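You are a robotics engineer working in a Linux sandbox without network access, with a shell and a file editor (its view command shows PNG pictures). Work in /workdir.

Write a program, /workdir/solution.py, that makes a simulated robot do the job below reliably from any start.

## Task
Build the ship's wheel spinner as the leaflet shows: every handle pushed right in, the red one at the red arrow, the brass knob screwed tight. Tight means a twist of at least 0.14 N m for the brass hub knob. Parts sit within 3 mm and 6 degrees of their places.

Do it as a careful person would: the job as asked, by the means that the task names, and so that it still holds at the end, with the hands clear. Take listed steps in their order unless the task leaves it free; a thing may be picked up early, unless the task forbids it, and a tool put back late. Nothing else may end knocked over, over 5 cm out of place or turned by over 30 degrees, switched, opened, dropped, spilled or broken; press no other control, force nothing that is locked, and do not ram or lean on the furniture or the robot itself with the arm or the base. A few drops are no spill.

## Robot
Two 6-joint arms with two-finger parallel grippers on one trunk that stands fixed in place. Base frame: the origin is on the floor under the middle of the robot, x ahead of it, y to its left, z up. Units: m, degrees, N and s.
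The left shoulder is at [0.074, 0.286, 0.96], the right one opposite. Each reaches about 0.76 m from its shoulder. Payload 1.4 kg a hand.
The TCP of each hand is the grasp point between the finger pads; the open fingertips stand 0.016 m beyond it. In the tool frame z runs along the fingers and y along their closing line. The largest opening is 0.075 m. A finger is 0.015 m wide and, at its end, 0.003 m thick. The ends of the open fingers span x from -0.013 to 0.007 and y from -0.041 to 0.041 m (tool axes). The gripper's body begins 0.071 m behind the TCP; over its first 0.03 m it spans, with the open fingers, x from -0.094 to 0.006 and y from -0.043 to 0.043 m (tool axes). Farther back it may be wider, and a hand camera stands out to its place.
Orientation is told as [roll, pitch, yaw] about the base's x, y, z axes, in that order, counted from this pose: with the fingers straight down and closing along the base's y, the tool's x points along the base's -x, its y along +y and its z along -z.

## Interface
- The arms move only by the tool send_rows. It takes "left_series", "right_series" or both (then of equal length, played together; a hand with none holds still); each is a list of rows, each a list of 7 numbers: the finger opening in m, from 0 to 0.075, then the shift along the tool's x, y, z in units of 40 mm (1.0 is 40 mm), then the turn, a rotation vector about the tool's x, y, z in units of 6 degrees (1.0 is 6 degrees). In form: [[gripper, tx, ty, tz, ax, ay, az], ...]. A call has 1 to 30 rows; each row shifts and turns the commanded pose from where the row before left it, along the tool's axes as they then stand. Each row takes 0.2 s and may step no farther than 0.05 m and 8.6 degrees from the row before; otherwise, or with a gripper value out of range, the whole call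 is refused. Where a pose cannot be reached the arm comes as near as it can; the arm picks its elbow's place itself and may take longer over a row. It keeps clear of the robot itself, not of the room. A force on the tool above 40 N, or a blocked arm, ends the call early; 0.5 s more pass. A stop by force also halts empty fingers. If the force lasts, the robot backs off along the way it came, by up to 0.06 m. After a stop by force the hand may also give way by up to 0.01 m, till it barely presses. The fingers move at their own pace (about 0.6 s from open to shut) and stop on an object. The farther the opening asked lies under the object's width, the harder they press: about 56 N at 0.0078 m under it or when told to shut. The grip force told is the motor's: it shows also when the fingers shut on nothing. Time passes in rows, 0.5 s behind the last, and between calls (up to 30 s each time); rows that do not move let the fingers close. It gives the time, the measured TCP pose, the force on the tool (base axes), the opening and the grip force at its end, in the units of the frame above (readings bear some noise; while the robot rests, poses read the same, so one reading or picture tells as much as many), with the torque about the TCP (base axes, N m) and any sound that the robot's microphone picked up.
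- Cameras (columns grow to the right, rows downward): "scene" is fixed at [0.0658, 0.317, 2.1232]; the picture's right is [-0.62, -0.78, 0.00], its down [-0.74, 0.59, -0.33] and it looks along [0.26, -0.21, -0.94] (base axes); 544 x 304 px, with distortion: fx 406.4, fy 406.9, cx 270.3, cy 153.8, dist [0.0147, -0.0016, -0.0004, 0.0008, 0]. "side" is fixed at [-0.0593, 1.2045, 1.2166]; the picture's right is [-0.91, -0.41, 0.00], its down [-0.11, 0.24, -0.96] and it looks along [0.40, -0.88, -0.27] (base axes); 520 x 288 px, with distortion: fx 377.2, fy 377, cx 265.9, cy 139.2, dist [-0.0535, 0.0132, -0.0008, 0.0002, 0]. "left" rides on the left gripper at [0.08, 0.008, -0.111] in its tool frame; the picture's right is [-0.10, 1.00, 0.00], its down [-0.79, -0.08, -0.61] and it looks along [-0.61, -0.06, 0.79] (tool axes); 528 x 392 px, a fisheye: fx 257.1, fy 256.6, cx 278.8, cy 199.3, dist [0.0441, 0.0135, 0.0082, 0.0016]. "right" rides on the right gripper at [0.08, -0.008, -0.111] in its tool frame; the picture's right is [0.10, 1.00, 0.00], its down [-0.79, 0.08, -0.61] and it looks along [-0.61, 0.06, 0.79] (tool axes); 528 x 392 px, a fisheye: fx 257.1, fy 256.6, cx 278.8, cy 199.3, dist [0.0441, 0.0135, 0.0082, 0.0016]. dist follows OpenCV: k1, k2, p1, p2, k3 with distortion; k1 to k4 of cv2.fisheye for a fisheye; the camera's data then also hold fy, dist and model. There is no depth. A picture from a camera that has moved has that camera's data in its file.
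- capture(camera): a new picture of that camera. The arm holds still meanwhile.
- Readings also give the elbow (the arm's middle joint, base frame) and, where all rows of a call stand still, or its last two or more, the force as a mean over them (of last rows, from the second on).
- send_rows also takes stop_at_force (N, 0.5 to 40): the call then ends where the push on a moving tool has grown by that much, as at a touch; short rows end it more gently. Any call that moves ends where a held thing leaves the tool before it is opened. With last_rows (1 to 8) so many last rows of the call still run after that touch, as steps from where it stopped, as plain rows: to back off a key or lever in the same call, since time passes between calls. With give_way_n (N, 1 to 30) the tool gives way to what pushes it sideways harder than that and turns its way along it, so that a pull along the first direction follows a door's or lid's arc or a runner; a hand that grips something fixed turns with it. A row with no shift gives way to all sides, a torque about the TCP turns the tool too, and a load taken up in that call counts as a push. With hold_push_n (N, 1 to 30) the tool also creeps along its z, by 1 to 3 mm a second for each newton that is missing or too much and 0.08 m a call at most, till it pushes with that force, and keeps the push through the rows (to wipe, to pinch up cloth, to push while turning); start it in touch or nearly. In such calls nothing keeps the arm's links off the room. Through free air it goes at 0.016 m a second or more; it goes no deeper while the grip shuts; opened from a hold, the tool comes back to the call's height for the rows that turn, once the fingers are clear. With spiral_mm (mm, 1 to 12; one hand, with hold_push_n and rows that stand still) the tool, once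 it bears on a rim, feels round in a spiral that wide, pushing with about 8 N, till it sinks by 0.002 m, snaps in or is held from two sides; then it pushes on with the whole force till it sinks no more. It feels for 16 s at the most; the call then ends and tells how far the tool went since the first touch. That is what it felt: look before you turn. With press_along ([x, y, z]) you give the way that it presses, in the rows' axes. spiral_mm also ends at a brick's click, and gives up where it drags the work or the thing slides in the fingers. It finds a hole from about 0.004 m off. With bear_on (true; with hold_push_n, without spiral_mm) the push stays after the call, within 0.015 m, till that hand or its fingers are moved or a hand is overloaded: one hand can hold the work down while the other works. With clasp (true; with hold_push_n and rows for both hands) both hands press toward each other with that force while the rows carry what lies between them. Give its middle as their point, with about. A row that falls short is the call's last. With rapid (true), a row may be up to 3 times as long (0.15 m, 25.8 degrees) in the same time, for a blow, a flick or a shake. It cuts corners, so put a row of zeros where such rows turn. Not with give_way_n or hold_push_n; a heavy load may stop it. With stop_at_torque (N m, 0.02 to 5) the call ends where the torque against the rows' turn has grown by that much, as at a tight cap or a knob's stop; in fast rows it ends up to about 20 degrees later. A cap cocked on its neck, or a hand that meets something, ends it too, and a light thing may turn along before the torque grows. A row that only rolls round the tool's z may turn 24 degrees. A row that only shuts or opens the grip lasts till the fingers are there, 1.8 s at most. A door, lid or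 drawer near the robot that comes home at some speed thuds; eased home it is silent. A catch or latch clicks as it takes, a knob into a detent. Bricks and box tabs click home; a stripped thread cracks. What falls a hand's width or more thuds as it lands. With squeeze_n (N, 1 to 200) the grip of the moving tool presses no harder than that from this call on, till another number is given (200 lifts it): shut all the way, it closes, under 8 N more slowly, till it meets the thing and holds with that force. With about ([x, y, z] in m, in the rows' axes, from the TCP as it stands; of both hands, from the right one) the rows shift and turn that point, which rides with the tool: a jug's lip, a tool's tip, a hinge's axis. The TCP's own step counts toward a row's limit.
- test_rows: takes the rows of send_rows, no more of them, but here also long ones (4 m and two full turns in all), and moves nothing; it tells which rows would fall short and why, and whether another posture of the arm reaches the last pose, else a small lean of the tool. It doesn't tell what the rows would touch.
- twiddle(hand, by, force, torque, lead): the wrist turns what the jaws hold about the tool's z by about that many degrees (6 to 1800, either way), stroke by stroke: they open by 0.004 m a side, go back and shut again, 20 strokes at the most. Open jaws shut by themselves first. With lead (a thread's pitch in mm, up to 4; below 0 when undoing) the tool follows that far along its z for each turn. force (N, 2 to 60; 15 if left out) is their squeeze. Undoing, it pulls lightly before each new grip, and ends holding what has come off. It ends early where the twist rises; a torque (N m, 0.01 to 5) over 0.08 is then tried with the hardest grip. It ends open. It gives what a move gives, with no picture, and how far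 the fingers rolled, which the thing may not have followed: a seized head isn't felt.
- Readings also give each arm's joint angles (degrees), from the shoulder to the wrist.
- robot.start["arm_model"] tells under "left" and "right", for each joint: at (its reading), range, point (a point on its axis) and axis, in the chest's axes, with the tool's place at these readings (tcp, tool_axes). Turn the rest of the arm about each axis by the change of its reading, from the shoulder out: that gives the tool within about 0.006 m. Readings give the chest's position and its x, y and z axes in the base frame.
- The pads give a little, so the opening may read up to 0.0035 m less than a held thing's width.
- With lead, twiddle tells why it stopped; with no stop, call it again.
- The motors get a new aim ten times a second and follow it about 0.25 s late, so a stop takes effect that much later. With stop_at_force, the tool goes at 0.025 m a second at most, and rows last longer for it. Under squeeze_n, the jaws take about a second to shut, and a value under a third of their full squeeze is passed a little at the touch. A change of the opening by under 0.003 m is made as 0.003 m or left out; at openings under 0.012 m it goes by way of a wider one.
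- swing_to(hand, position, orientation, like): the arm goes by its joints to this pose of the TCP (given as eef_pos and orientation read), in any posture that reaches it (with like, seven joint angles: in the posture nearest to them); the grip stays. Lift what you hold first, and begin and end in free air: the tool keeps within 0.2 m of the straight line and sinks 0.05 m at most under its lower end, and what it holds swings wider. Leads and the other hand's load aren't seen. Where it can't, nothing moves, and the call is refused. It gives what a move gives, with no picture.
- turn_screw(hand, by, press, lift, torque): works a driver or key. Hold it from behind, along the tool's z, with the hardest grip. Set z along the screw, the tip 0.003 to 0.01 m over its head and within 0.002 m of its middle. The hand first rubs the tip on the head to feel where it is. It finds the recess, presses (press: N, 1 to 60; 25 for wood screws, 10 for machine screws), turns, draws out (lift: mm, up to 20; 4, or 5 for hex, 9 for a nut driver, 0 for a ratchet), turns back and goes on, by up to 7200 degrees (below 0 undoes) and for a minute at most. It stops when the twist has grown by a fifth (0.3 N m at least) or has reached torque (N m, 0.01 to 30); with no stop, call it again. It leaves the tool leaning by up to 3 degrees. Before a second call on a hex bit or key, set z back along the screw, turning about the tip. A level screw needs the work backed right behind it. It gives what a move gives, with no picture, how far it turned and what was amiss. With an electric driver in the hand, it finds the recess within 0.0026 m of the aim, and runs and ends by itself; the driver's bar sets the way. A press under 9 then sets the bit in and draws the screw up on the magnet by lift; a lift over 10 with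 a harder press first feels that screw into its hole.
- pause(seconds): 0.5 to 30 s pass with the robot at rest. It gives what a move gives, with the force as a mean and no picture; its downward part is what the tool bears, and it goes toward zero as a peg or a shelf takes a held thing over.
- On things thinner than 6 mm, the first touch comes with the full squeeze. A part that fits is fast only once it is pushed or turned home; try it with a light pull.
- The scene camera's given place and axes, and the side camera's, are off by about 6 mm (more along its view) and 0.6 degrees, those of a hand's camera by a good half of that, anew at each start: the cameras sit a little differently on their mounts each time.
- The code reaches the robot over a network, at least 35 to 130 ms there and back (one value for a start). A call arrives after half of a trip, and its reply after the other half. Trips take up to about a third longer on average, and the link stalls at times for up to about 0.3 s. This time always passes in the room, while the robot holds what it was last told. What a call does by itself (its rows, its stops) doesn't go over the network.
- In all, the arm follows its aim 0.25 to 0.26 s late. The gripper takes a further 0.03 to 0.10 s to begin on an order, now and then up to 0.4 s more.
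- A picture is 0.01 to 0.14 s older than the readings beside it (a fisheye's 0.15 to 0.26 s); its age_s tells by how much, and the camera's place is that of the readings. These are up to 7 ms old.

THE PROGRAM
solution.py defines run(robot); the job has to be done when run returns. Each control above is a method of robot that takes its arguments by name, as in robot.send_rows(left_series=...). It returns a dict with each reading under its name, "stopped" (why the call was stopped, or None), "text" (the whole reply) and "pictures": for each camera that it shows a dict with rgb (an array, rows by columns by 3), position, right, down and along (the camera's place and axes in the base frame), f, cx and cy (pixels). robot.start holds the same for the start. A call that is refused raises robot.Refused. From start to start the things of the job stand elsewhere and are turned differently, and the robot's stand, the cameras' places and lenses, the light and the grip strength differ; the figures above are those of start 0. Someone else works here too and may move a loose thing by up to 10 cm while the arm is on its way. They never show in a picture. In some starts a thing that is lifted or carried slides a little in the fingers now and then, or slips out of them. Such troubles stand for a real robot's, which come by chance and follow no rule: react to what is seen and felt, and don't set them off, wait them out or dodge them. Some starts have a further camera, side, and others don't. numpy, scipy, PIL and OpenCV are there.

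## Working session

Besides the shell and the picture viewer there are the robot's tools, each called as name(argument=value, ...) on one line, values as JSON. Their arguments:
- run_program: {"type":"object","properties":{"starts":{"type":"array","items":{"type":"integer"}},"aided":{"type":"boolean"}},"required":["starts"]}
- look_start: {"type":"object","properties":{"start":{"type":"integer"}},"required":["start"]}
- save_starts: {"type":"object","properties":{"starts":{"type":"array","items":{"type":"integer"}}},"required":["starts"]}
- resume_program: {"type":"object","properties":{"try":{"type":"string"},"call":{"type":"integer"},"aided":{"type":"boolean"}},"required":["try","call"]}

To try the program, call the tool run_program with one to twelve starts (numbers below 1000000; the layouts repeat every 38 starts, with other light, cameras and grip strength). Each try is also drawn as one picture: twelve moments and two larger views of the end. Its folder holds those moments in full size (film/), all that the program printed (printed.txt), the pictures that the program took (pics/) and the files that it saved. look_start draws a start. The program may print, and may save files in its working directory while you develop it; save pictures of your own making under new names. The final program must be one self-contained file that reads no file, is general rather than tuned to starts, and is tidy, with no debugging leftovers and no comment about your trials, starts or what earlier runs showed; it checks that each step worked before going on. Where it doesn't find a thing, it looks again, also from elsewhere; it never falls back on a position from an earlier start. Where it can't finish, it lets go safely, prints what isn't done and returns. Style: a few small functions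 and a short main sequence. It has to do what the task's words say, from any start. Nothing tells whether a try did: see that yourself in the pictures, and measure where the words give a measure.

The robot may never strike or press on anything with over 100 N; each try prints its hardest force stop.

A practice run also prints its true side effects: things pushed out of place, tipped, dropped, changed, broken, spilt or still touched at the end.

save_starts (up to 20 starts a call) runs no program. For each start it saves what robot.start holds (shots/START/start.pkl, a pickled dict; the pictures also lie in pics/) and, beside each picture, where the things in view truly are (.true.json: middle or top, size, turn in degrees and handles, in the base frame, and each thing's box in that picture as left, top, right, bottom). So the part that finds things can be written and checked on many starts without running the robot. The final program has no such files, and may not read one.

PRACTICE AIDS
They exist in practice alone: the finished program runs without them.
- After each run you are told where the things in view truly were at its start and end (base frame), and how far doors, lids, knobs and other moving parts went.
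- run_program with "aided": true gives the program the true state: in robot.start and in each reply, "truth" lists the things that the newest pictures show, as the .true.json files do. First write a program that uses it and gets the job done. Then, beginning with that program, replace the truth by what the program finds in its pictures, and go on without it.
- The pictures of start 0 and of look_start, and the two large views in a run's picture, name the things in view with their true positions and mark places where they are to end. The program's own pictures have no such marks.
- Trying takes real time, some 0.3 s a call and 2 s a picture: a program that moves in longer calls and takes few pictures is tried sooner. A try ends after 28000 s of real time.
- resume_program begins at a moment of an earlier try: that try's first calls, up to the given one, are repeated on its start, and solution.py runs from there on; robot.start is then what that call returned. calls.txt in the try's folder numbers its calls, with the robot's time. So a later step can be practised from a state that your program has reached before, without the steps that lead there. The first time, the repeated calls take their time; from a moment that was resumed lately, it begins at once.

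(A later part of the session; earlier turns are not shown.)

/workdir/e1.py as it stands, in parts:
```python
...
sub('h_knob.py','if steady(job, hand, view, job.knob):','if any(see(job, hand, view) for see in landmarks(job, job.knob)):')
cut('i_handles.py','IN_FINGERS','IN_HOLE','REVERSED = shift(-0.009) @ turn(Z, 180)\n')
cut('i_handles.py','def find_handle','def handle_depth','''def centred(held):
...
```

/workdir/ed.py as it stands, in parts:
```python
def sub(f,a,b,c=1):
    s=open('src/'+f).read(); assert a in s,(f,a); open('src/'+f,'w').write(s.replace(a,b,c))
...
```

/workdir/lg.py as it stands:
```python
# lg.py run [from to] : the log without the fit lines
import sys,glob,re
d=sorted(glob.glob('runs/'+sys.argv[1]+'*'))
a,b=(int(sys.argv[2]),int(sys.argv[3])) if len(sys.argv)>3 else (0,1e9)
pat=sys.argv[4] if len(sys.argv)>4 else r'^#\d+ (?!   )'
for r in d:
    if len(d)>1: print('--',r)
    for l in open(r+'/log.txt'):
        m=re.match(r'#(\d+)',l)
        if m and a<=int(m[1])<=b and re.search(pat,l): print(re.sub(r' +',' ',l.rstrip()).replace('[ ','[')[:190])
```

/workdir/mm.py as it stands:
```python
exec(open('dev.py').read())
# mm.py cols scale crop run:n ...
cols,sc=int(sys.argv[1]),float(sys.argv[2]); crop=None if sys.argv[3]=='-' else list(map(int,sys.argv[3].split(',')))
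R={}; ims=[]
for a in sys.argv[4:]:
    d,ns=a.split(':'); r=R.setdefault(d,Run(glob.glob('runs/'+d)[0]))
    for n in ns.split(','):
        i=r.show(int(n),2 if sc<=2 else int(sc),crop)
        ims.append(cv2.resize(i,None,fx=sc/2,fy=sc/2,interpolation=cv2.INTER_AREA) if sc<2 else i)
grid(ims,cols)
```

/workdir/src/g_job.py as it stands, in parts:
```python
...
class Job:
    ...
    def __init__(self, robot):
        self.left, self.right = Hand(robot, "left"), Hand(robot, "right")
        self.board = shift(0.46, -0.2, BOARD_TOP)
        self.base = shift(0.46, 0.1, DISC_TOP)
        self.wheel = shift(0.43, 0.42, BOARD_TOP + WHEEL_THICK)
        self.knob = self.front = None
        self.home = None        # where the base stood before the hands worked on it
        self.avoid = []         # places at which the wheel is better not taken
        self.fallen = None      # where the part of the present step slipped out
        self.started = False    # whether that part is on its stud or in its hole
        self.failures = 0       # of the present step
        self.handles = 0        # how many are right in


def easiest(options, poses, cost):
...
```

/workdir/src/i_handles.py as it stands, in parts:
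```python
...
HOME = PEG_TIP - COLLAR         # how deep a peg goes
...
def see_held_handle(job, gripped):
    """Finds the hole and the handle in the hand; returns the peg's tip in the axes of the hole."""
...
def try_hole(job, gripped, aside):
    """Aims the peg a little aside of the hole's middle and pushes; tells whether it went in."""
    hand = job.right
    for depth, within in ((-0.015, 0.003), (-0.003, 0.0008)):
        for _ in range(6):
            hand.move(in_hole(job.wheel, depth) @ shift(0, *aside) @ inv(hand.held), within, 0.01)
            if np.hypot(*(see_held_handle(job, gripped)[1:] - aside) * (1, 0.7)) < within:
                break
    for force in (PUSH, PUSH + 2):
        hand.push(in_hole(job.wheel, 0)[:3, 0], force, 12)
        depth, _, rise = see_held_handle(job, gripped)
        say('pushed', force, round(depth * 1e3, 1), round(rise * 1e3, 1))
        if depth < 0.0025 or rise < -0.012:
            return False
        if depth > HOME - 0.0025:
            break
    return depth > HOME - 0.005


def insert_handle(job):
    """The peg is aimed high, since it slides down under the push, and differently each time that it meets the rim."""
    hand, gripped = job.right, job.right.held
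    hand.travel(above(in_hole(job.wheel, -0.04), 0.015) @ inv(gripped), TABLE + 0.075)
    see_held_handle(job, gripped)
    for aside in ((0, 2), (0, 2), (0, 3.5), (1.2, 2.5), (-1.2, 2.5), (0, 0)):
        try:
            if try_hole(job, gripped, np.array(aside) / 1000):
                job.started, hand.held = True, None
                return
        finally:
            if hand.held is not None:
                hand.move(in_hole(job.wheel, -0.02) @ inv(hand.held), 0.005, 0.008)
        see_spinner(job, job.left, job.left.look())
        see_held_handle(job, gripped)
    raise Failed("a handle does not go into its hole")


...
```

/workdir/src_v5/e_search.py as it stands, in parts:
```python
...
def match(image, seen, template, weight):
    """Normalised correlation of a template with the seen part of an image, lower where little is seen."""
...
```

run_program(starts=[206,192,158,194,67,208])

```text
start 206: the program ran to its end; ended at 892 s after 610 calls; force stops 0; side effects: none; picture: runs/038_start206/film.png
truly, at the start (base frame, m): numbered spinner base middle [0.446, 0.123, 0.797], turned -173.0 degrees; ship wheel middle [0.419, 0.48, 0.78], turned -22.0 degrees; wheel handle middle [0.378, -0.106, 0.788], turned 173.0 degrees; wheel handle middle [0.38, -0.231, 0.788], turned 173.0 degrees; wheel handle middle [0.436, -0.105, 0.788], turned 173.0 degrees; red wheel handle middle [0.438, -0.23, 0.788], turned 173.0 degrees; wheel handle middle [0.494, -0.105, 0.788], turned 173.0 degrees; wheel handle middle [0.496, -0.23, 0.788], turned 173.0 degrees; brass hub knob middle [0.54, -0.119, 0.781], turned 76.0 degrees; side plate middle [0.43, -0.59, 0.77], turned -90.0 degrees; handle board middle [0.459, -0.168, 0.773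], turned -89.0 degrees
truly, at the end (base frame, m): numbered spinner base middle [0.452, 0.138, 0.797], turned -178.0 degrees; ship wheel middle [0.452, 0.138, 0.811], turned -72.0 degrees; wheel handle middle [0.521, 0.213, 0.81], turned -55.0 degrees; wheel handle middle [0.353, 0.16, 0.81], turned 64.0 degrees; wheel handle middle [0.551, 0.117, 0.81], turned -113.0 degrees; red wheel handle middle [0.483, 0.042, 0.81], turned -173.0 degrees; wheel handle middle [0.422, 0.235, 0.81], turned -152.0 degrees; wheel handle middle [0.384, 0.063, 0.81], turned 125.0 degrees; brass hub knob middle [0.452, 0.138, 0.836], turned 171.0 degrees; wheel board middle [0.444, 0.447, 0.771], turned -93.0 degrees; handle board middle [0.458, -0.168, 0.773], turned -89.0 degrees; side plate middle [0.43, -0.59, 0.77], turned -90.0 degrees; striped menu card middle [0.677, -0.304, 0.799], turned -121.0 degrees; wrapped lifebuoy biscuit middle [0.694, -0.437, 0.831], turned -119.0 degrees; wrapped lifebuoy biscuit middle [0.695, -0.436, 0.813], turned -122.0 degrees; wrapped sailboat biscuit middle [0.695, -0.437, 0.795], turned -123.0 degrees
calls 610 cpu 63 robot time 892.4

start 192: the program ran to its end; ended at 960 s after 684 calls; force stops 0; side effects: none; picture: runs/038_start192/film.png
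truly, at the start (base frame, m): numbered spinner base middle [0.474, 0.085, 0.797], turned -113.0 degrees; ship wheel middle [0.468, 0.477, 0.78], turned -25.0 degrees; wheel handle middle [0.433, -0.186, 0.788], turned 171.0 degrees; wheel handle middle [0.431, -0.311, 0.788], turned 171.0 degrees; wheel handle middle [0.491, -0.187, 0.788], turned 171.0 degrees; red wheel handle middle [0.489, -0.312, 0.788], turned 171.0 degrees; wheel handle middle [0.549, -0.188, 0.788], turned 171.0 degrees; wheel handle middle [0.547, -0.313, 0.788], turned 171.0 degrees; brass hub knob middle [0.6, -0.222, 0.781], turned -91.0 degrees; side plate middle [0.48, -0.64, 0.77], turned -90.0 degrees; handle board middle [0.512, -0.251, 0.773], turned -91.0 degrees
truly, at the end (base frame, m): numbered spinner base middle [0.478, 0.096, 0.797], turned -118.0 degrees; ship wheel middle [0.478, 0.096, 0.811], turned -82.0 degrees; wheel handle middle [0.559, 0.158, 0.81], turned -66.0 degrees; wheel handle middle [0.385, 0.135, 0.81], turned 55.0 degrees; wheel handle middle [0.572, 0.058, 0.81], turned -125.0 degrees; red wheel handle middle [0.492, -0.004, 0.81], turned 175.0 degrees; wheel handle middle [0.465, 0.197, 0.81], turned -7.0 degrees; wheel handle middle [0.398, 0.034, 0.81], turned 115.0 degrees; brass hub knob middle [0.478, 0.096, 0.836], turned -2.0 degrees; handle board middle [0.512, -0.251, 0.773], turned -91.0 degrees; wheel board middle [0.495, 0.427, 0.771], turned -91.0 degrees; side plate middle [0.48, -0.64, 0.77], turned -90.0 degrees; striped menu card middle [0.727, -0.354, 0.799], turned -121.0 degrees
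Trying again, because a handle is not right in.
calls 684 cpu 79 robot time 960.2

start 158: the program ran to its end; ended at 1729 s after 1361 calls; force stops 0; side effects: none; picture: runs/038_start158/film.png
truly, at the start (base frame, m): numbered spinner base middle [0.546, 0.034, 0.797], turned -179.0 degrees; ship wheel middle [0.49, 0.29, 0.78], turned -3.0 degrees; wheel handle middle [0.417, -0.186, 0.788], turned 177.0 degrees; wheel handle middle [0.427, -0.311, 0.788], turned 177.0 degrees; wheel handle middle [0.474, -0.182, 0.788], turned 177.0 degrees; red wheel handle middle [0.485, -0.306, 0.788], turned 177.0 degrees; wheel handle middle [0.532, -0.177, 0.788], turned 177.0 degrees; wheel handle middle [0.543, -0.301, 0.788], turned 177.0 degrees; brass hub knob middle [0.587, -0.191, 0.781], turned 95.0 degrees; handle board middle [0.502, -0.243, 0.773], turned -85.0 degrees
truly, at the end (base frame, m): numbered spinner base middle [0.547, 0.048, 0.797], turned 172.0 degrees; ship wheel middle [0.546, 0.049, 0.811], turned -84.0 degrees; wheel handle middle [0.63, 0.107, 0.81], turned -70.0 degrees; wheel handle middle [0.454, 0.091, 0.81], turned 51.0 degrees; wheel handle middle [0.638, 0.006, 0.81], turned -129.0 degrees; red wheel handle middle [0.556, -0.054, 0.81], turned 169.0 degrees; wheel handle middle [0.537, 0.15, 0.81], turned -9.0 degrees; wheel handle middle [0.464, -0.01, 0.81], turned 112.0 degrees; brass hub knob middle [0.547, 0.048, 0.836], turned 162.0 degrees; handle board middle [0.501, -0.243, 0.773], turned -85.0 degrees; wheel board middle [0.5, 0.382, 0.771], turned -89.0 degrees; striped menu card middle [0.727, -0.404, 0.799], turned -121.0 degrees
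Trying again, because a handle is not right in.
Trying again, because the right hand does not reach its aim.
Trying again, because a handle is not right in.
calls 1361 cpu 190 robot time 1728.6

start 194: the program ran to its end; ended at 916 s after 622 calls; force stops 0; side effects: none; picture: runs/038_start194/film.png
truly, at the start (base frame, m): numbered spinner base middle [0.44, 0.158, 0.797], turned 17.0 degrees; ship wheel middle [0.422, 0.471, 0.78], turned 130.0 degrees; wheel handle middle [0.382, -0.102, 0.788], turned 172.0 degrees; wheel handle middle [0.382, -0.227, 0.788], turned 172.0 degrees; wheel handle middle [0.44, -0.102, 0.788], turned 172.0 degrees; red wheel handle middle [0.44, -0.227, 0.788], turned 172.0 degrees; wheel handle middle [0.498, -0.102, 0.788], turned 172.0 degrees; wheel handle middle [0.498, -0.227, 0.788], turned 172.0 degrees; brass hub knob middle [0.575, -0.12, 0.781], turned -45.0 degrees; handle board middle [0.462, -0.165, 0.773], turned -90.0 degrees
truly, at the end (base frame, m): numbered spinner base middle [0.443, 0.175, 0.797], turned 8.0 degrees; ship wheel middle [0.443, 0.175, 0.811], turned -67.0 degrees; wheel handle middle [0.504, 0.256, 0.81], turned 154.0 degrees; wheel handle middle [0.342, 0.188, 0.81], turned -84.0 degrees; wheel handle middle [0.543, 0.163, 0.81], turned -109.0 degrees; red wheel handle middle [0.483, 0.082, 0.81], turned -169.0 degrees; wheel handle middle [0.402, 0.268, 0.81], turned 13.0 degrees; wheel handle middle [0.382, 0.095, 0.81], turned -25.0 degrees; brass hub knob middle [0.443, 0.175, 0.836], turned 46.0 degrees; handle board middle [0.462, -0.165, 0.773], turned -90.0 degrees; wheel board middle [0.458, 0.453, 0.771], turned -90.0 degrees; side plate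 middle [0.43, -0.59, 0.77], turned -90.0 degrees; striped menu card middle [0.677, -0.304, 0.799], turned -121.0 degrees; wrapped lifebuoy biscuit middle [0.694, -0.437, 0.831], turned -119.0 degrees; wrapped lifebuoy biscuit middle [0.695, -0.436, 0.813], turned -122.0 degrees; wrapped sailboat biscuit middle [0.695, -0.437, 0.795], turned -123.0 degrees
calls 622 cpu 77 robot time 916.1

start 67: the program ran to its end; ended at 971 s after 692 calls; force stops 0; side effects: none; picture: runs/038_start67/film.png
truly, at the start (base frame, m): numbered spinner base middle [0.428, 0.126, 0.797], turned 2.0 degrees; ship wheel middle [0.394, 0.465, 0.78], turned -127.0 degrees; wheel handle middle [0.364, -0.137, 0.788], turned 174.0 degrees; wheel handle middle [0.368, -0.262, 0.788], turned 174.0 degrees; wheel handle middle [0.422, -0.135, 0.788], turned 174.0 degrees; red wheel handle middle [0.426, -0.26, 0.788], turned 174.0 degrees; wheel handle middle [0.48, -0.133, 0.788], turned 174.0 degrees; wheel handle middle [0.483, -0.258, 0.788], turned 174.0 degrees; brass hub knob middle [0.533, -0.165, 0.781], turned -88.0 degrees; side plate middle [0.43, -0.59, 0.77], turned -90.0 degrees; handle board middle [0.446, -0.198, 0.773], turned -88.0 degrees
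truly, at the end (base frame, m): numbered spinner base middle [0.432, 0.143, 0.797], turned -14.0 degrees; ship wheel middle [0.432, 0.142, 0.811], turned -71.0 degrees; wheel handle middle [0.499, 0.219, 0.81], turned 150.0 degrees; wheel handle middle [0.333, 0.161, 0.81], turned 69.0 degrees; wheel handle middle [0.532, 0.124, 0.81], turned -112.0 degrees; red wheel handle middle [0.465, 0.046, 0.81], turned -174.0 degrees; wheel handle middle [0.399, 0.238, 0.81], turned 8.0 degrees; wheel handle middle [0.366, 0.066, 0.81], turned 127.0 degrees; brass hub knob middle [0.432, 0.143, 0.836], turned 1.0 degrees; handle board middle [0.444, -0.198, 0.773], turned -88.0 degrees; wheel board middle [0.447, 0.471, 0.771], turned -91.0 degrees; side plate middle [0.43, -0.59, 0.77], turned -90.0 degrees; striped menu card middle [0.677, -0.304, 0.799], turned -121.0 degrees; wrapped lifebuoy biscuit middle [0.694, -0.437, 0.831], turned -119.0 degrees; wrapped lifebuoy biscuit middle [0.695, -0.436, 0.813], turned -122.0 degrees; wrapped sailboat biscuit middle [0.695, -0.437, 0.795], turned -123.0 degrees
calls 692 cpu 76 robot time 971.3

start 208: the program ran to its end; ended at 937 s after 650 calls; force stops 0; side effects: none; picture: runs/038_start208/film.png
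truly, at the start (base frame, m): numbered spinner base middle [0.492, 0.181, 0.797], turned -88.0 degrees; ship wheel middle [0.39, 0.545, 0.78], turned 113.0 degrees; wheel handle middle [0.381, -0.077, 0.788], turned 167.0 degrees; wheel handle middle [0.371, -0.202, 0.788], turned 167.0 degrees; wheel handle middle [0.439, -0.082, 0.788], turned 167.0 degrees; red wheel handle middle [0.429, -0.207, 0.788], turned 167.0 degrees; wheel handle middle [0.497, -0.087, 0.788], turned 167.0 degrees; wheel handle middle [0.487, -0.211, 0.788], turned 167.0 degrees; brass hub knob middle [0.571, -0.111, 0.781], turned -152.0 degrees; side plate middle [0.43, -0.54, 0.77], turned -90.0 degrees; handle board middle [0.456, -0.147, 0.773], turned -95.0 degrees; wheel board middle [0.449, 0.474, 0.771], turned -94.0 degrees; spinner leaflet middle [0.72, 0.18, 0.893], turned -90.0 degrees
truly, at the end (base frame, m): numbered spinner base middle [0.495, 0.196, 0.797], turned -97.0 degrees; ship wheel middle [0.496, 0.195, 0.811], turned -68.0 degrees; wheel handle middle [0.558, 0.275, 0.81], turned 153.0 degrees; wheel handle middle [0.396, 0.21, 0.81], turned -88.0 degrees; wheel handle middle [0.596, 0.181, 0.81], turned 92.0 degrees; red wheel handle middle [0.534, 0.102, 0.81], turned -169.0 degrees; wheel handle middle [0.457, 0.289, 0.81], turned 12.0 degrees; wheel handle middle [0.433, 0.116, 0.81], turned -26.0 degrees; brass hub knob middle [0.495, 0.196, 0.836], turned -59.0 degrees; handle board middle [0.456, -0.147, 0.773], turned -95.0 degrees; wheel board middle [0.449, 0.474, 0.771], turned -94.0 degrees; side plate middle [0.43, -0.54, 0.77], turned -90.0 degrees; striped menu card middle [0.677, -0.254, 0.799], turned -121.0 degrees; wrapped lifebuoy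 biscuit middle [0.694, -0.387, 0.831], turned -119.0 degrees; wrapped lifebuoy biscuit middle [0.695, -0.386, 0.813], turned -122.0 degrees; wrapped sailboat biscuit middle [0.695, -0.387, 0.795], turned -123.0 degrees
calls 650 cpu 73 robot time 936.9
```

```bash
cd /workdir && python3 lg.py 038_start158 380 1361 'pushed|FAILED|==|depth |drift|lean|stopped' | cut -c1-110 | awk '{printf "%s; ", $0} END{print ""}' | sed 's/#[0-9]* == /\n&/g' | cut -c1-1500
```

```text
#449 send_rows stopped: stopped in row 20 (left hand): the torque grew by the amount asked; the commanded pose; #449 twist 60 stopped in row 20 (left hand): the torque grew by; #456 send_rows stopped: stopped in row 20 (left hand): the torque grew by the amount asked; the commanded pose; #456 twist 14 stopped in row 20 (left hand): the torque grew by; 
#462 == find_arrow; 
#465 == fit_handle; #477 drift [-7.2 10.5]; #492 drift [-10.2 7.9]; #495 handle lean 20; #519 pushed 8 -0.9 -3.8; #555 pushed 8 0.6 -1.6; #571 pushed 8 -1.0 -1.8; #588 pushed 8 -0.7 -4.6; #623 pushed 8 10.1 -1.9; #626 pushed 10 11.7 -4.5; #637 depth 0.56 12.6; #637 FAILED fit_handle a handle is not right in; 
#639 == fit_handle; #646 drift [-1.4 20.7]; #653 depth 0.89 9.8; #667 depth 0.55 15.0; 
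#667 == fit_handle; #677 drift [-0.4 17.6]; #680 handle lean 20; #705 pushed 8 0.9 -0.9; #709 FAILED fit_handle the right hand does not reach its aim; 
#722 == fit_handle; #735 drift [-9.9 7.2]; #738 handle lean 20; #761 pushed 8 0.1 -1.5; #784 pushed 8 12.5 -1.8; #787 pushed 10 13.5 -4.2; #798 depth 0.81 15.1; 
#798 == fit_handle; #806 drift [-4.7 12.8]; #809 handle lean 20; #840 pushed 8 -1.3 -1.3; #857 pushed 8 0.8 -1.0; #873 pushed 8 -1.4 -4.1; #889 pushed 8 -1.0 -4.2; #906 pushed 8 14.9 -1.6; #917 depth 0.77 15.1; 
#917 == fit_handle; #926 drift [-3.7 12.8]; #929 handle lean 20; #965 pushed 8 -1.0 -3.4; #981 pushed 8 1.2 -1.2; #1007 pushed 8 -0.8 -2.7; #1039 pushed 8 -0.9 -3.8; #1074 pushed 8 14.7 -2.2; #1085 depth 0.82 14.9; 
#1085 == fit_handle; #1097 drift [-4. 11.2]; #1100 handle lean 20; #1123 pushed 8 -0.6 -3.4; #1152 pushed 8 -0.3 -2.7; #1185 pushed 8 -0.5 -2.8; #1210 pushed 8 -0.9 -0.3; #1239 pushed 8 14.7 -0.8; #1250 depth 0.8 14.6; #1250 FAILED fit_handle a handle is not right in; 
#1252 == fit_handle; #1258 drift [-3. 13.1]; #1265 depth 0.79 12.9; #1279 depth 0.85 15.4; 
#1279 == fit_handle; #1291 drift [-4.7 11.5]; #1294 handle lean 20; #1317 pushed 8 -0.5 -1.6; #1349 pushed 8 14.8 0.9; #1359 depth 0.71 15.0; 
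```

```bash
cd /workdir && python3 lg.py 038_start158 917 1080 'pushed|tip|in hand|held' | sed 's/tilt//' | cut -c1-80 | awk '{printf "%s; ", $0} END{print ""}' | sed 's/pushed[^;]*;/&\n/g' | sed 's/#[0-9]* in hand/ih/g; s/ yaw [-0-9.]*//g' | cut -c1-900
```

```text
#938 held [-2.4 0. 8.1]  [-0. -19.6]; ih 0.66 [-1.3 0. 0.9]  [0. -0.2]; #943 tip [-49.3 4.3 16.5]; ih 0.57 [-0.8 0. 0.6]  [-0. -0.6]; #947 tip [-14.1 0.5 1.4]; ih 0.56 [-0.9 0. 0.6]  [-0. 0.1]; #951 tip [-2.4 0.8 1.5]; ih 0.51 [-0.7 -0. 0.6]  [-0. -0.2]; #956 tip [-3. 0.9 1.3]; ih 0.62 [-0.8 0. 0.5]  [0. -0.]; #962 tip [-2.9 -0.5 2.3]; ih 0.44 [-0.8 -0. 0.4]  [0. -0.5]; #965 tip [-1. -0.1 -3.4]; #965 pushed 8 -1.0 -3.4;
 ih 0.52 [-0.5 0. 0.4]  [0. -1.1]; #972 tip [-17.3 -0.6 1.5]; ih 0.61 [-0.7 0. 0.4]  [0. -0.6]; #975 tip [-15.9 -1.1 2.8]; ih 0.53 [-0.8 0. 0.6]  [0. 0.]; #978 tip [-2.9 0.2 1.7]; ih 0.39 [-1. 0. 0.4]  [-0. -0.]; #981 tip [1.2 1.5 -1.2]; #981 pushed 8 1.2 -1.2;
 ih 0.57 [-0.6 -0. 0.4]  [-0. -1.3]; #987 tip [-14.2 -3.8 -0.9]; ih 0.54 [-0.7 0. 0.5]  [-0. -1.2]; #990 tip [-15.4 -1.7 4.9]; ih 0.46 [-0.8 0. 0.4]  [-0. -0.]; #993 tip [-3.7 0.6 2.1]; ih 0.59 [-0.9 -0. 0.8]  [-0. -0.9]; #999 tip [-3.2 0.5 4.4]; ih 0.54 [-0.9 -0. 0.8]  [-0. -1.]; #1004 tip [-2.7 0.2 4. ]; ih 0.48 [-0.6 -0. 0.3]  [-0. -0.8]; #1007 tip [-0.8 -0.3 -2.7]; #1007 pushed 8 -0.8 -2.7;
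 ih 0.63 [-0.8 0. 0.6]  [0. -1.]; #1014 tip [-17.7 2.4 1. ]; ih 0.63 [-0.6 0. 0.3]  [0. -1.2]; #1017 tip [-15.3 2.4 3.4]; ih 0.56 [-0.9 0. 0.5]  [0. 0.1]; #1020 tip [-2.7 1.2 1.2]; ih 0.49 [-0.7 -0. 0.3]  [0. -0.3]; #1024 tip [-3.2 1.2 0.9]; ih 0.55 [-0.9 0. 0.7]  [0. -1.1]; #1028 tip [-3.1 1.8 4.1]; ih 0.59 [-0.8 -0. 0.8]  [-0. -0.9]; #1033 tip [-2.6 1.4 3.8]; ih 0.54 [-0.9 -0. 0.6]  [0. -1.]; #1036 tip [-3.1 1.3 2.5]; ih 0.52 [-0.8 0. 0.4]  [-0. -0.9]; #1039 tip [-0.9 1.1 -3.8]; #1039 pushed 8 -0.9 -3.8;
 ih 0.67 [-0.9 -0. 0.7]  [0. -1.2]; #1046 tip [-18.2 0.6 1.4]; ih 0.63 [-0.7 -0. 0.5]  [-0. -1.2]; #1049 tip [-14.9 -0.3 3. ]; ih 0.64 [-0.8 0. 0.3]  [-0. -0.4]; #1054 tip [-3.2 -1.5 0.7]; ih 0.65 [-0.9 0. 0.6]  [-0. -0.3]; #1060 tip [-4.4 -1.7 1.5]; ih 0.53 [-1. 0. 0.9]  [-0. -1.]; #1066 tip [-1.4 -1.4 5.6]; ih 0.53 [-0.7 0. 0.8]  [-0. -1.4]; #1071 tip [-2.6 -1.1 2.7]; ih 0.56 [-1.2 -0. 0.3]  [-0. 0.]; #1074 tip [14.7 -1.5 -2.2]; #1074 pushed 8 14.7 -2.2;
 
```

```bash
cd /workdir && cat calls.py | head -20; python3 calls.py runs/038_start158 1040 1075 | cut -c1-190; for d in runs/035_* runs/038_*; do echo -n "${d:5}: "; grep 'pushed 8' $d/log.txt | awk '{printf "%s ", ($4>2.5?"+":"x")}'; echo; done
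```

```text
import pickle,sys,glob,numpy as np
log=pickle.load(open(glob.glob(sys.argv[1])[0]+'/log.pkl','rb')); a,b=int(sys.argv[2]),int(sys.argv[3])
for n,k,args,r in log['calls']:
    if not a<=n<=b or k=='capture': continue
    h='left' if 'left_series' in args or args.get('hand')=='left' else 'right' if 'right_series' in args or args.get('hand')=='right' else (sys.argv[4] if len(sys.argv)>4 else 'left')
    rows=np.array(args.get(h+'_series',[[0]*7]))
    extra=[l for l in r['text'].split('\n') if not l.startswith(('left_','right_','time_s','chest','truth'))]
    print(n,k[:5],h[0],len(rows),(rows[:,1:4].sum(0)*40).round(1),(rows[:,4:].sum(0)*6).round(0),{x:y for x,y in args.items() if 'series' not in x and x!='seconds'} or '','->',r.get(h+'_eef_pos'),r.get(h+'_orientation'),r.get(h+'_wrist_force'),r.get(h+'_torque'),r.get(h+'_gripper_width'),' '.join(extra)[:int(sys.argv[5]) if len(sys.argv)>5 else 200])
1040 send_ r 3 [19.2 -1.  -5.8] [ 0. -7.  0.]  -> [0.4506, -0.0138, 0.8177] [0.5, -25.5, 38.2] [5.5, 5.0, -1.8] [-0.11, 0.04, -0.02] 0.0165 right joints allow a turn about the tool's z of: [
1041 send_ r 3 [ 14.7   0.5 -10.8] [-0.  4. -0.]  -> [0.4438, -0.0187, 0.8236] [0.5, -24.3, 38.5] [3.1, 3.1, -2.9] [0.01, -0.02, 0.0] 0.0165 right joints allow a turn about the tool's z of: 
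1042 send_ r 2 [ 9.5  0.1 -1.9] [0. 3. 0.]  -> [0.4363, -0.0243, 0.8233] [0.7, -21.8, 38.4] [-4.7, -2.4, -1.3] [0.02, -0.03, 0.03] 0.0165 right joints allow a turn about the tool's z of: [12
1043 pause l 1 [0 0 0] [0 0 0]  -> [0.5746, 0.1176, 0.8182] [2.3, -26.8, -25.6] [0.4, 2.1, -0.3] [0.03, -0.08, -0.03] 0.0216 
1045 pause l 1 [0 0 0] [0 0 0]  -> [0.5746, 0.1176, 0.8182] [2.3, -26.8, -25.6] [0.1, 1.4, 0.4] [0.01, -0.08, -0.01] 0.0216 
1047 send_ r 1 [-3.6 -1.5 -0.2] [0. 1. 0.]  -> [0.4394, -0.0236, 0.825] [0.7, -21.2, 38.1] [-7.0, -4.9, -0.7] [0.03, -0.02, 0.04] 0.0165 right joints allow a turn about the tool's z of: [120
1048 pause l 1 [0 0 0] [0 0 0]  -> [0.5746, 0.1176, 0.8181] [2.3, -26.8, -25.6] [0.5, 1.3, -1.1] [0.05, -0.08, -0.03] 0.0216 
1050 send_ r 2 [-10.9  -0.8   4.8] [0. 0. 0.]  -> [0.4492, -0.0166, 0.8255] [0.7, -21.3, 38.1] [-7.8, -5.0, 0.2] [0.05, -0.03, 0.01] 0.0165 right joints allow a turn about the tool's z of: [
1051 send_ r 1 [ 0.2 -0.2  0.8] [0. 0. 0.]  -> [0.4491, -0.0163, 0.824] [0.5, -21.1, 38.0] [-5.1, -3.4, 0.9] [0.03, -0.02, 0.05] 0.0165 right joints allow a turn about the tool's z of: [120.
1052 send_ r 1 [-0.2 -0.5 -0.7] [-0. -0.  0.]  -> [0.4493, -0.0165, 0.8242] [0.5, -21.2, 38.0] [-2.5, -2.1, 0.9] [0.04, 0.02, 0.02] 0.0165 right joints allow a turn about the tool's z of: [1
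1053 pause l 1 [0 0 0] [0 0 0]  -> [0.5745, 0.1175, 0.8181] [2.3, -26.8, -25.6] [0.6, 1.0, 0.3] [0.04, -0.11, -0.03] 0.0216 
1055 send_ r 1 [-0.6  0.3 -1.2] [-0. -1. -0.]  -> [0.4496, -0.0167, 0.8246] [0.5, -21.2, 38.0] [-2.2, 0.0, -1.5] [0.0, 0.0, 0.03] 0.0165 right joints allow a turn about the tool's z of: [120
1056 send_ r 1 [-0.4  0.7 -0.9] [-0. -1. -0.]  -> [0.4475, -0.0176, 0.8246] [0.5, -21.5, 38.0] [5.5, 4.0, -1.0] [-0.02, 0.04, -0.06] 0.0165 right joints allow a turn about the tool's z of: [
1057 send_ r 1 [-2.5  0.1 -0.1] [-0. -0. -0.]  -> [0.4498, -0.0157, 0.8262] [0.4, -22.1, 38.1] [5.4, 4.0, -1.5] [-0.04, 0.08, 0.0] 0.0165 right joints allow a turn about the tool's z of: [12
1058 send_ r 1 [0.9 0.  0.3] [-0.  0.  0.]  -> [0.4486, -0.0171, 0.8251] [0.5, -21.9, 38.0] [5.0, 4.1, -1.7] [-0.04, 0.06, 0.0] 0.0165 right joints allow a turn about the tool's z of: [120.0
1059 pause l 1 [0 0 0] [0 0 0]  -> [0.5745, 0.1175, 0.8181] [2.3, -26.8, -25.6] [0.0, 1.8, 0.5] [0.02, -0.08, -0.03] 0.0216 
1061 send_ r 1 [-1.6  0.4 -0.3] [-0. -0. -0.]  -> [0.4503, -0.015, 0.8274] [0.4, -22.3, 38.1] [-1.8, -1.7, -0.2] [0.0, 0.01, 0.02] 0.0165 right joints allow a turn about the tool's z of: [12
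1062 send_ r 1 [ 1.9 -0.2  0.8] [-0.  0.  0.]  -> [0.4508, -0.0157, 0.8274] [0.6, -22.2, 38.0] [0.1, -0.4, 0.3] [-0.04, -0.06, -0.05] 0.0165 right joints allow a turn about the tool's z of: 
1063 send_ r 1 [1.8 0.7 0.8] [-0.  0. -0.]  -> [0.4474, -0.0174, 0.8243] [0.6, -21.7, 38.0] [4.3, 3.1, -0.8] [-0.08, 0.01, -0.01] 0.0165 right joints allow a turn about the tool's z of: [120
1064 send_ r 1 [-2.8 -0.1 -0.7] [-0. -0. -0.]  -> [0.4505, -0.0149, 0.8274] [0.6, -22.2, 38.0] [-5.1, -3.8, 0.4] [0.0, -0.04, 0.0] 0.0165 right joints allow a turn about the tool's z of: [12
1065 pause l 1 [0 0 0] [0 0 0]  -> [0.5745, 0.1175, 0.8181] [2.3, -26.8, -25.6] [-0.7, 1.0, 0.5] [0.02, -0.04, -0.02] 0.0216 
1067 send_ r 1 [2.3 0.1 1.7] [-0.  1. -0.]  -> [0.4498, -0.0153, 0.8256] [0.6, -21.7, 38.1] [-1.0, -0.7, -0.1] [0.0, -0.08, -0.09] 0.0165 right joints allow a turn about the tool's z of: [12
1068 send_ r 1 [0.9 0.  0.4] [0. 0. 0.]  -> [0.4485, -0.0153, 0.824] [0.7, -21.2, 38.1] [-7.0, -5.7, 0.8] [0.03, -0.01, 0.01] 0.0165 right joints allow a turn about the tool's z of: [120.0, 
1069 send_ r 1 [-0.7 -0.8 -0.7] [ 0. -0.  0.]  -> [0.4494, -0.0158, 0.8249] [0.7, -21.2, 38.0] [-5.3, -3.1, 0.5] [0.02, -0.05, -0.02] 0.0165 right joints allow a turn about the tool's z of: 
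1070 pause l 1 [0 0 0] [0 0 0]  -> [0.5745, 0.1175, 0.818] [2.2, -26.8, -25.6] [0.3, 0.7, 0.2] [0.03, -0.05, -0.04] 0.0216 
1072 send_ r 12 [ 0. -0. -0.] [-0. -0.  0.] {'hold_push_n': 8, 'press_along': [-0.9453359160936661, 0.0006914387532603348, 0.3260974204985386]} -> [0.4647, -0.0033, 0.8235] [0.9, -16.7, 38.1
1073 pause l 1 [0 0 0] [0 0 0]  -> [0.5746, 0.1179, 0.818] [2.3, -26.8, -25.4] [0.6, 1.6, 0.5] [-0.12, -0.01, -0.04] 0.0216 
1075 send_ r 3 [0. 0. 0.] [-0.  0.  0.]  -> [0.468, -0.0029, 0.8236] [0.6, -17.4, 38.2] [-1.4, -1.5, 3.1] [-0.03, 0.09, 0.03] 0.0384 right joints allow a turn about the tool's z of: [120.0, 
035_start124: x + + + x x + + + 
035_start47: x + + + + x x x + + 
035_start62: + + + + + + 
035_start65: + + + + + + 
035_start66: + + + + + + 
035_start67: + + + + + + 
035_start68: x + + + + + + 
035_start69: + + + x x x x + + + 
035_start70: + + + + x + + 
035_start74: + + + + + + 
035_start75: + + + + + + 
035_start98: + + + + + + 
038_start158: x x x x + x x + x x x x + x x x x + x x x x + x + 
038_start192: + + + + x + + + 
038_start194: + + + + + + 
038_start206: + + + + + + 
038_start208: + + x + + + + 
038_start67: + + + + + + 
```

```bash
cd /workdir && python3 mm.py 3 4 220,110,350,230 038_start158:962,965,978,981,1071,1074
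```

```text
(no output)
```

View /workdir/v/a.png

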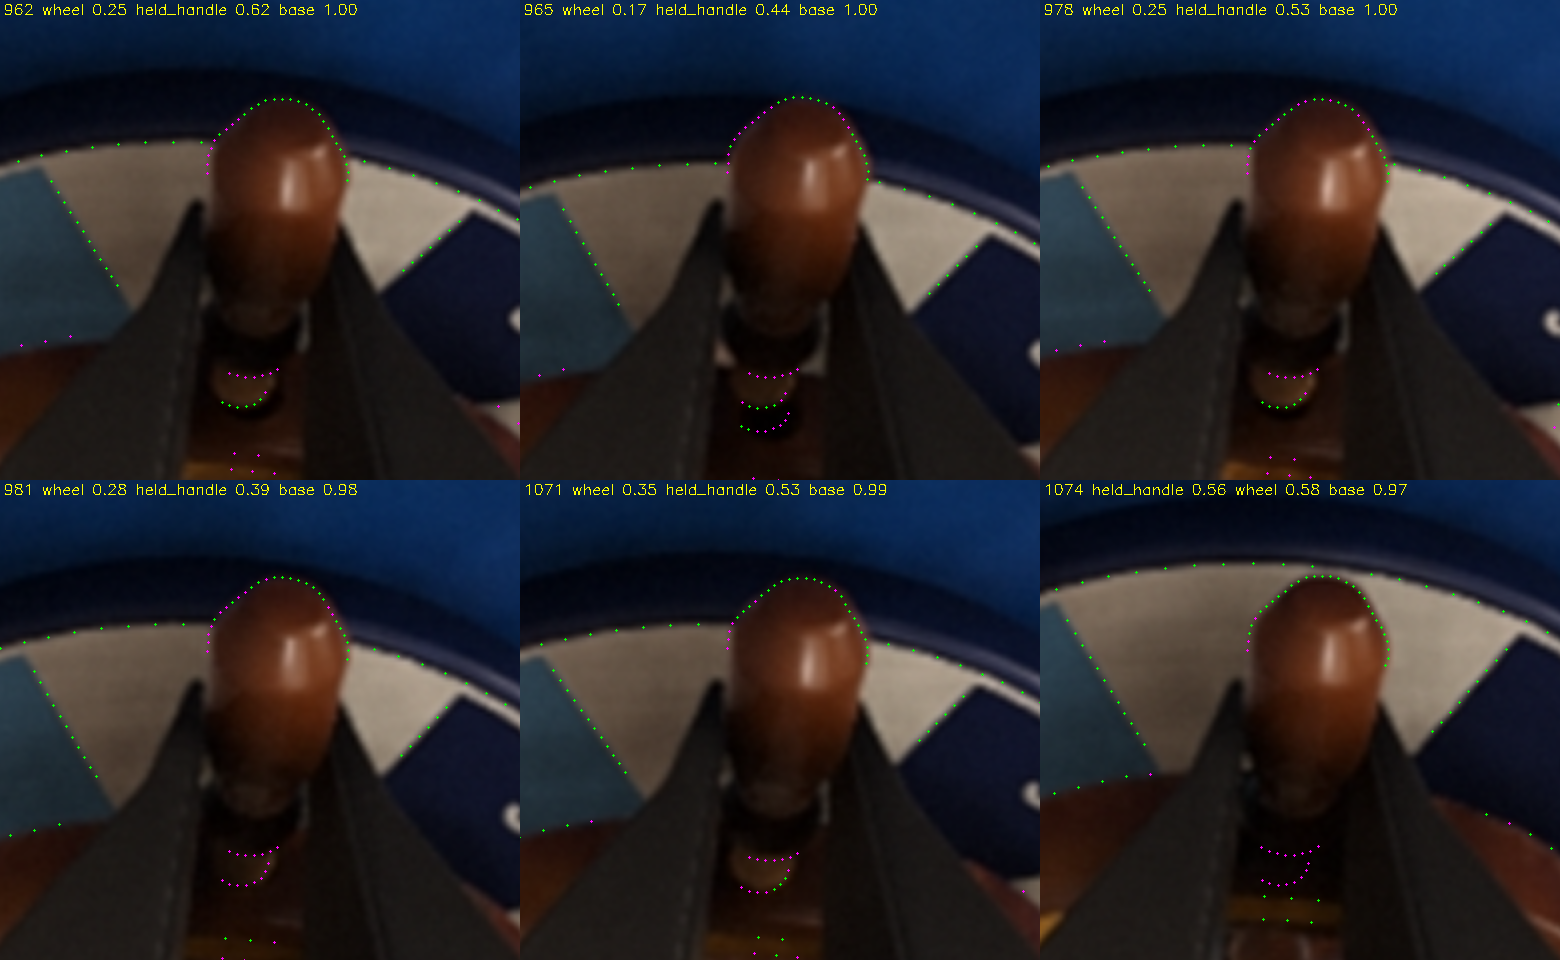

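```bash
cd /workdir && cat > /tmp/b.py <<'E'
import re,glob,numpy as np
A=[]
for f in sorted(glob.glob('runs/03[0-8]_*/log.txt')):
    tips=[];R=[]
    for l in open(f):
        m=re.match(r'#\d+\s+tip \[(.*?)\]',l)
        if m: tips.append(np.array(m.group(1).split(),float))
        if 'pushed 8' in l and len(tips)>1: R.append((tips[-2][1],tips[-2][2],tips[-1][1],tips[-1][0]>2.5))
    if len(R)<6: continue
    R=np.array(R); ok=R[:,3]>0
    if ok.sum()<4: continue
    b=np.mean(R[ok,2])
    for i,r in enumerate(R):
        o=ok.copy(); o[i]=False
        A.append((r[0],r[1],r[3],np.mean(R[o,2]),np.std(R[ok,2])))
    if (~ok).sum()>=2 or abs(b)>0.7: print(f[5:-8].ljust(14),'in y',R[ok,2],'mean %.1f'%b,'| missed from y',R[~ok,0][:8])
A=np.array(A); print(len(A),'pushes, ok',A[:,2].mean(),'within-run sd',A[:,4].mean(),'bias sd',A[:,3].std(),'mean',A[:,3].mean())
for name,v in (('y',A[:,0]),('y-bias',A[:,0]-A[:,3]),('y-bias/2',A[:,0]-A[:,3]/2),('z',A[:,1])):
    e=np.r_[-9,-1,-.6,-.2,.2,.6,1,1.4,9] if name!='z' else np.r_[-9,1,1.5,2,2.5,3,3.5,9]
    print(name,' '.join('%.1f:%.2f(%d)'%(a,A[(v>=a)&(v<b),2].mean() if ((v>=a)&(v<b)).any() else -1,((v>=a)&(v<b)).sum()) for a,b in zip(e,e[1:])))
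E
python3 /tmp/b.py
```

```text
031_start76    in y [-0.  -2.  -0.3 -1.  -1.6 -0.4] mean -0.9 | missed from y []
031_start82    in y [-0.6 -0.6  0.9 -1.4 -0.7 -1.2] mean -0.6 | missed from y [ 0.2  0.1 -0.3  0.2]
031_start83    in y [ 0.3  0.5  0.4 -0.4  1.1  0.1] mean 0.3 | missed from y [ 0.1 -0.6]
031_start91    in y [-0.3 -2.3 -0.4 -2.2 -0.2 -0.1] mean -0.9 | missed from y [-0.2  0.2 -0.4  0.7]
033_start2     in y [ 0.7 -0.6 -1.  -2.1 -1.7] mean -0.9 | missed from y [0.3]
033_start3     in y [-0.6 -0.5 -0.  -1.6 -1.5  0.1] mean -0.7 | missed from y [-0.2  0.5 -0.2 -0.6]
033_start4     in y [-0.7 -1.5 -1.1 -1.1 -0.5 -0. ] mean -0.8 | missed from y []
033_start6     in y [-0.7 -0.3 -0.7 -1.2 -0.9 -1.1] mean -0.8 | missed from y [-0.7 -0.5]
034_start15    in y [-0.5 -0.1 -0.7 -0.1 -0.7  0.6] mean -0.2 | missed from y [-0.6  0.2  0.2  0.7 -1.5]
034_start17    in y [-0.9 -0.6 -1.  -0.4 -1.2 -0.7] mean -0.8 | missed from y [0.]
034_start2     in y [-0.6 -1.6 -0.1  0.2  0.8  0.1] mean -0.2 | missed from y [ 0.1 -0.1 -0.3  0.1 -0.4]
034_start21    in y [-1.  -1.5 -1.8 -1.7 -1.8 -0.2] mean -1.3 | missed from y [ 0.2  0.3 -0.1  0.   0.3  0.  -0.3  0.9]
035_start124   in y [0.6 1.3 1.  0.2 0.3 0.5] mean 0.7 | missed from y [-0.5  0.3  0.3]
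035_start47    in y [ 0.1  0.2  0.4 -0.1  0.1  0.4] mean 0.2 | missed from y [-0.6 -0.5 -0.  -0.1]
035_start66    in y [-0.9 -0.8 -1.2 -1.5 -0.1  0.3] mean -0.7 | missed from y []
035_start69    in y [-0.2 -0.7 -0.4 -0.8 -0.3 -0.7] mean -0.5 | missed from y [-0.1  0.2 -0.6  1.2]
038_start158   in y [-3.3 -2.  -0.8 -1.5 -1.9 -2.7] mean -2.0 | missed from y [ 0.7 -0.4  0.2  0.9  0.1 -0.3 -0.7 -0.1]
383 pushes, ok 0.7911227154046997 within-run sd 0.45862199874051574 bias sd 0.6686670284047471 mean -0.3133892826059928
y -9.0:0.83(6) -1.0:0.88(17) -0.6:0.71(79) -0.2:0.81(117) 0.2:0.81(113) 0.6:0.87(45) 1.0:0.33(3) 1.4:0.33(3)
y-bias -9.0:0.80(10) -1.0:0.85(26) -0.6:0.79(53) -0.2:0.88(86) 0.2:0.87(77) 0.6:0.88(59) 1.0:0.71(35) 1.4:0.30(37)
y-bias/2 -9.0:0.75(4) -1.0:0.83(23) -0.6:0.83(64) -0.2:0.85(110) 0.2:0.85(93) 0.6:0.75(63) 1.0:0.53(15) 1.4:0.09(11)
z -9.0:1.00(3) 1.0:0.83(72) 1.5:0.74(131) 2.0:0.87(104) 2.5:0.78(50) 3.0:0.70(10) 3.5:0.54(13)
```

```bash
cd /workdir && python3 calls.py runs/038_start158 699 722 right 0 | cut -c1-200; python3 lg.py 038_start158 700 712 | cut -c1-150; python3 calls.py runs/038_start158 1015 1015 right 0 | cut -c1-200
```

```text
699 send_ r 1 [-0.5 -0.5 -1. ] [-0.  0.  0.]  -> [0.451, -0.0122, 0.8255] [0.5, -22.2, 38.4] [-6.9, -4.8, 0.1] [0.05, -0.09, -0.04] 0.0162 
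700 send_ r 1 [ 0.1  0.8 -0.2] [0. 0. 0.]  -> [0.451, -0.0121, 0.8257] [0.5, -22.2, 38.4] [-1.9, -1.2, 0.0] [-0.05, -0.04, -0.04] 0.0162 
701 pause r 1 [0 0 0] [0 0 0]  -> [0.4505, -0.0119, 0.8256] [0.5, -22.1, 38.4] [1.2, 0.8, 1.3] [-0.01, -0.04, 0.01] 0.0162 
703 send_ r 12 [-0.  0.  0.] [-0. -0. -0.] {'hold_push_n': 8, 'press_along': [-0.9419269901130497, -0.0014110833183407147, 0.3358147616476096]} -> [0.4547, -0.0067, 0.8253] [0.7, -16.5, 38.5] [-9.9, -
704 pause r 1 [0 0 0] [0 0 0]  -> [0.4573, -0.0049, 0.8251] [0.7, -17.0, 38.6] [-8.2, -5.4, 1.2] [-0.04, 0.04, 0.02] 0.0162 
706 send_ r 3 [21.8 -0.1 -4.2] [ 0. -6.  0.]  -> [0.4608, -0.0042, 0.8221] [0.4, -29.0, 38.2] [7.3, 6.1, -2.4] [-0.11, 0.12, 0.01] 0.0162 
707 send_ r 4 [ 22.5   1.4 -11.2] [-0.  6. -0.]  -> [0.4507, -0.0111, 0.8248] [0.6, -26.8, 38.4] [7.2, 5.2, -2.3] [0.03, 0.03, -0.08] 0.0162 
708 send_ r 2 [12.9  0.5 -3.1] [-0.  3. -0.]  -> [0.446, -0.0138, 0.8256] [0.7, -25.1, 38.5] [4.9, 2.6, -2.0] [0.08, -0.1, 0.02] 0.0162 
709 send_ r 2 [ 8.5 -0.3  0.1] [0. 2. 0.]  -> [0.4214, -0.0321, 0.8175] [1.1, -18.3, 38.3] [2.7, 3.1, -0.3] [0.04, -0.07, 0.03] 0.0162 
710 send_ r 4 [-22.3   1.3 -67.4] [ 0.  0. -0.]  -> [0.4202, -0.0331, 0.8859] [1.1, -17.5, 38.4] [0.5, -0.4, -3.4] [0.06, -0.05, 0.05] 0.0162 
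711 send_ r 9 [  98.3 -108.6  -37.9] [-16.  -4. -56.]  -> [0.4768, -0.1814, 0.8906] [-3.7, -20.9, 97.9] [-6.9, -1.9, -0.7] [-0.08, -0.05, -0.05] 0.0162 
712 send_ r 4 [23.9  4.9 63.9] [-1. -0. -0.]  -> [0.4737, -0.1813, 0.8224] [-2.7, -21.2, 98.4] [2.0, 0.1, -0.1] [-0.07, 0.04, -0.04] 0.0162 
713 send_ r 1 [ 0.  -2.1  0.3] [1. 0. 0.]  -> [0.4755, -0.18, 0.8215] [-3.1, -21.1, 98.7] [-5.8, -1.5, 0.7] [0.02, 0.01, 0.01] 0.0162 
714 send_ r 10 [-0.  0.  0.] [-0.  0.  0.] {'hold_push_n': 3, 'press_along': [0.32708983079304205, 0.007058606399031467, 0.9449668876037307]} -> [0.477, -0.1795, 0.81] [-3.2, -21.1, 98.7] [-0.7, 0.0, 
715 send_ r 3 [ 0. -0.  0.] [-0. -0.  0.]  -> [0.4771, -0.1798, 0.8096] [-3.2, -21.1, 98.7] [-0.9, 0.1, 1.5] [-0.01, 0.06, -0.01] 0.0364 
716 send_ r 4 [-16.2  -2.3 -41.9] [-0. -0.  0.]  -> [0.4764, -0.1801, 0.8514] [-3.1, -21.1, 98.7] [-0.3, 0.2, -3.4] [0.02, -0.07, 0.0] 0.0364 
717 send_ r 2 [-13.4  -1.9 -34.6] [-0.  0.  0.]  -> [0.4767, -0.1799, 0.8888] [-3.1, -21.1, 98.7] [0.1, 0.0, -3.2] [0.04, -0.05, -0.02] 0.0364 
718 send_ r 14 [ 140.5   45.9 -113.9] [24.  7. 95.]  -> [0.3207, -0.298, 0.9545] [2.6, -12.7, -0.3] [4.7, -0.7, 0.5] [0.06, -0.02, 0.03] 0.0364 
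719 send_ l 3 [0. 0. 0.] [ 0.  0. -0.]  -> [0.5726, 0.1138, 0.8168] [0.9, -25.7, -25.8] [3.4, -1.6, 0.1] [-0.04, 0.08, -0.03] 0.0417 
720 send_ l 4 [-19.5   0.6 -40.5] [-0. -0. -0.]  -> [0.5739, 0.1137, 0.8599] [0.9, -26.1, -25.7] [0.6, 0.0, -2.4] [-0.05, -0.07, -0.03] 0.0417 
721 send_ l 2 [-10.6   0.3 -21.5] [0. 0. 0.]  -> [0.5741, 0.1137, 0.8843] [0.9, -26.1, -25.7] [11.4, -4.8, 0.4] [-0.01, 0.02, -0.04] 0.0417 
722 send_ l 17 [ 255.4  123.2 -143.5] [-10.  20. -23.]  -> [0.3215, 0.2983, 0.9504] [3.8, -7.7, 0.1] [4.3, -1.1, 0.5] [-0.03, -0.06, -0.01] 0.0417 
#702 spinner [-0. 0.1 46. ] tilt [0.2 0.1] yaw -113.4 None None
#702 tip [-3.6 0.1 1.6]
#705 spinner [-0. 0.1 46. ] tilt [0.2 0.1] yaw -113.4 None None
#705 tip [0.9 0.2 -0.9]
#705 pushed 8 0.9 -0.9
#709 FAILED fit_handle the right hand does not reach its aim
1015 send_ r 1 [-3.4 -1.5 -0.9] [ 0.  1. -1.]  -> [0.4368, -0.0209, 0.8253] [0.6, -21.5, 38.1] [-5.3, -3.8, -0.1] [0.08, -0.02, -0.05] 0.0165 
```

```bash
cd /workdir && cat > /tmp/e.py <<'E'
from ed import *
sub('g_job.py','''        self.handles = 0        # how many are right in
''','''        self.handles = 0        # how many are right in
        self.sides = [0.0]      # how far beside its hole each peg seemed to be once it was in
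''')
sub('i_handles.py','''        depth, _, rise = see_held_handle(job, gripped)
''','''        depth, side, rise = see_held_handle(job, gripped)
''')
sub('i_handles.py','''        if depth > HOME - 0.0025:
            break
    return''','''        if depth > HOME - 0.0025:
            break
    job.sides.append(np.clip(side, -0.002, 0.002))
    return''')
sub('i_handles.py','''    for aside in ((0, 2), (0, 2), (0, 3.5), (1.2, 2.5), (-1.2, 2.5), (0, 0)):
        try:
            if try_hole(job, gripped, np.array(aside) / 1000):''','''    for aside in ((0, 2), (0, 2), (-1.2, 2.2), (1.2, 2.2), (0, 3.5), (0, 0)):
        try:
            if try_hole(job, gripped, np.array(aside) / 1000 + (np.mean(job.sides), 0)):''')
E
PYTHONPATH=. python3 /tmp/e.py && ./build.sh && sed -n '/^def try_hole/,/^def handle_depth/p' src/i_handles.py
```

```text
1613 solution.py
def try_hole(job, gripped, aside):
    """Aims the peg a little aside of the hole's middle and pushes; tells whether it went in."""
    hand = job.right
    for depth, within in ((-0.015, 0.003), (-0.003, 0.0008)):
        for _ in range(6):
            hand.move(in_hole(job.wheel, depth) @ shift(0, *aside) @ inv(hand.held), within, 0.01)
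            if np.hypot(*(see_held_handle(job, gripped)[1:] - aside) * (1, 0.7)) < within:
                break
    for force in (PUSH, PUSH + 2):
        hand.push(in_hole(job.wheel, 0)[:3, 0], force, 12)
        depth, side, rise = see_held_handle(job, gripped)
        say('pushed', force, round(depth * 1e3, 1), round(rise * 1e3, 1))
        if depth < 0.0025 or rise < -0.012:
            return False
        if depth > HOME - 0.0025:
            break
    job.sides.append(np.clip(side, -0.002, 0.002))
    return depth > HOME - 0.005


def insert_handle(job):
    """The peg is aimed high, since it slides down under the push, and differently each time that it meets the rim."""
    hand, gripped = job.right, job.right.held
    hand.travel(above(in_hole(job.wheel, -0.04), 0.015) @ inv(gripped), TABLE + 0.075)
    see_held_handle(job, gripped)
    for aside in ((0, 2), (0, 2), (-1.2, 2.2), (1.2, 2.2), (0, 3.5), (0, 0)):
        try:
            if try_hole(job, gripped, np.array(aside) / 1000 + (np.mean(job.sides), 0)):
                job.started, hand.held = True, None
                return
        finally:
            if hand.held is not None:
                hand.move(in_hole(job.wheel, -0.02) @ inv(hand.held), 0.005, 0.008)
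        see_spinner(job, job.left, job.left.look())
        see_held_handle(job, gripped)
    raise Failed("a handle does not go into its hole")


def handle_depth(job, view):
```

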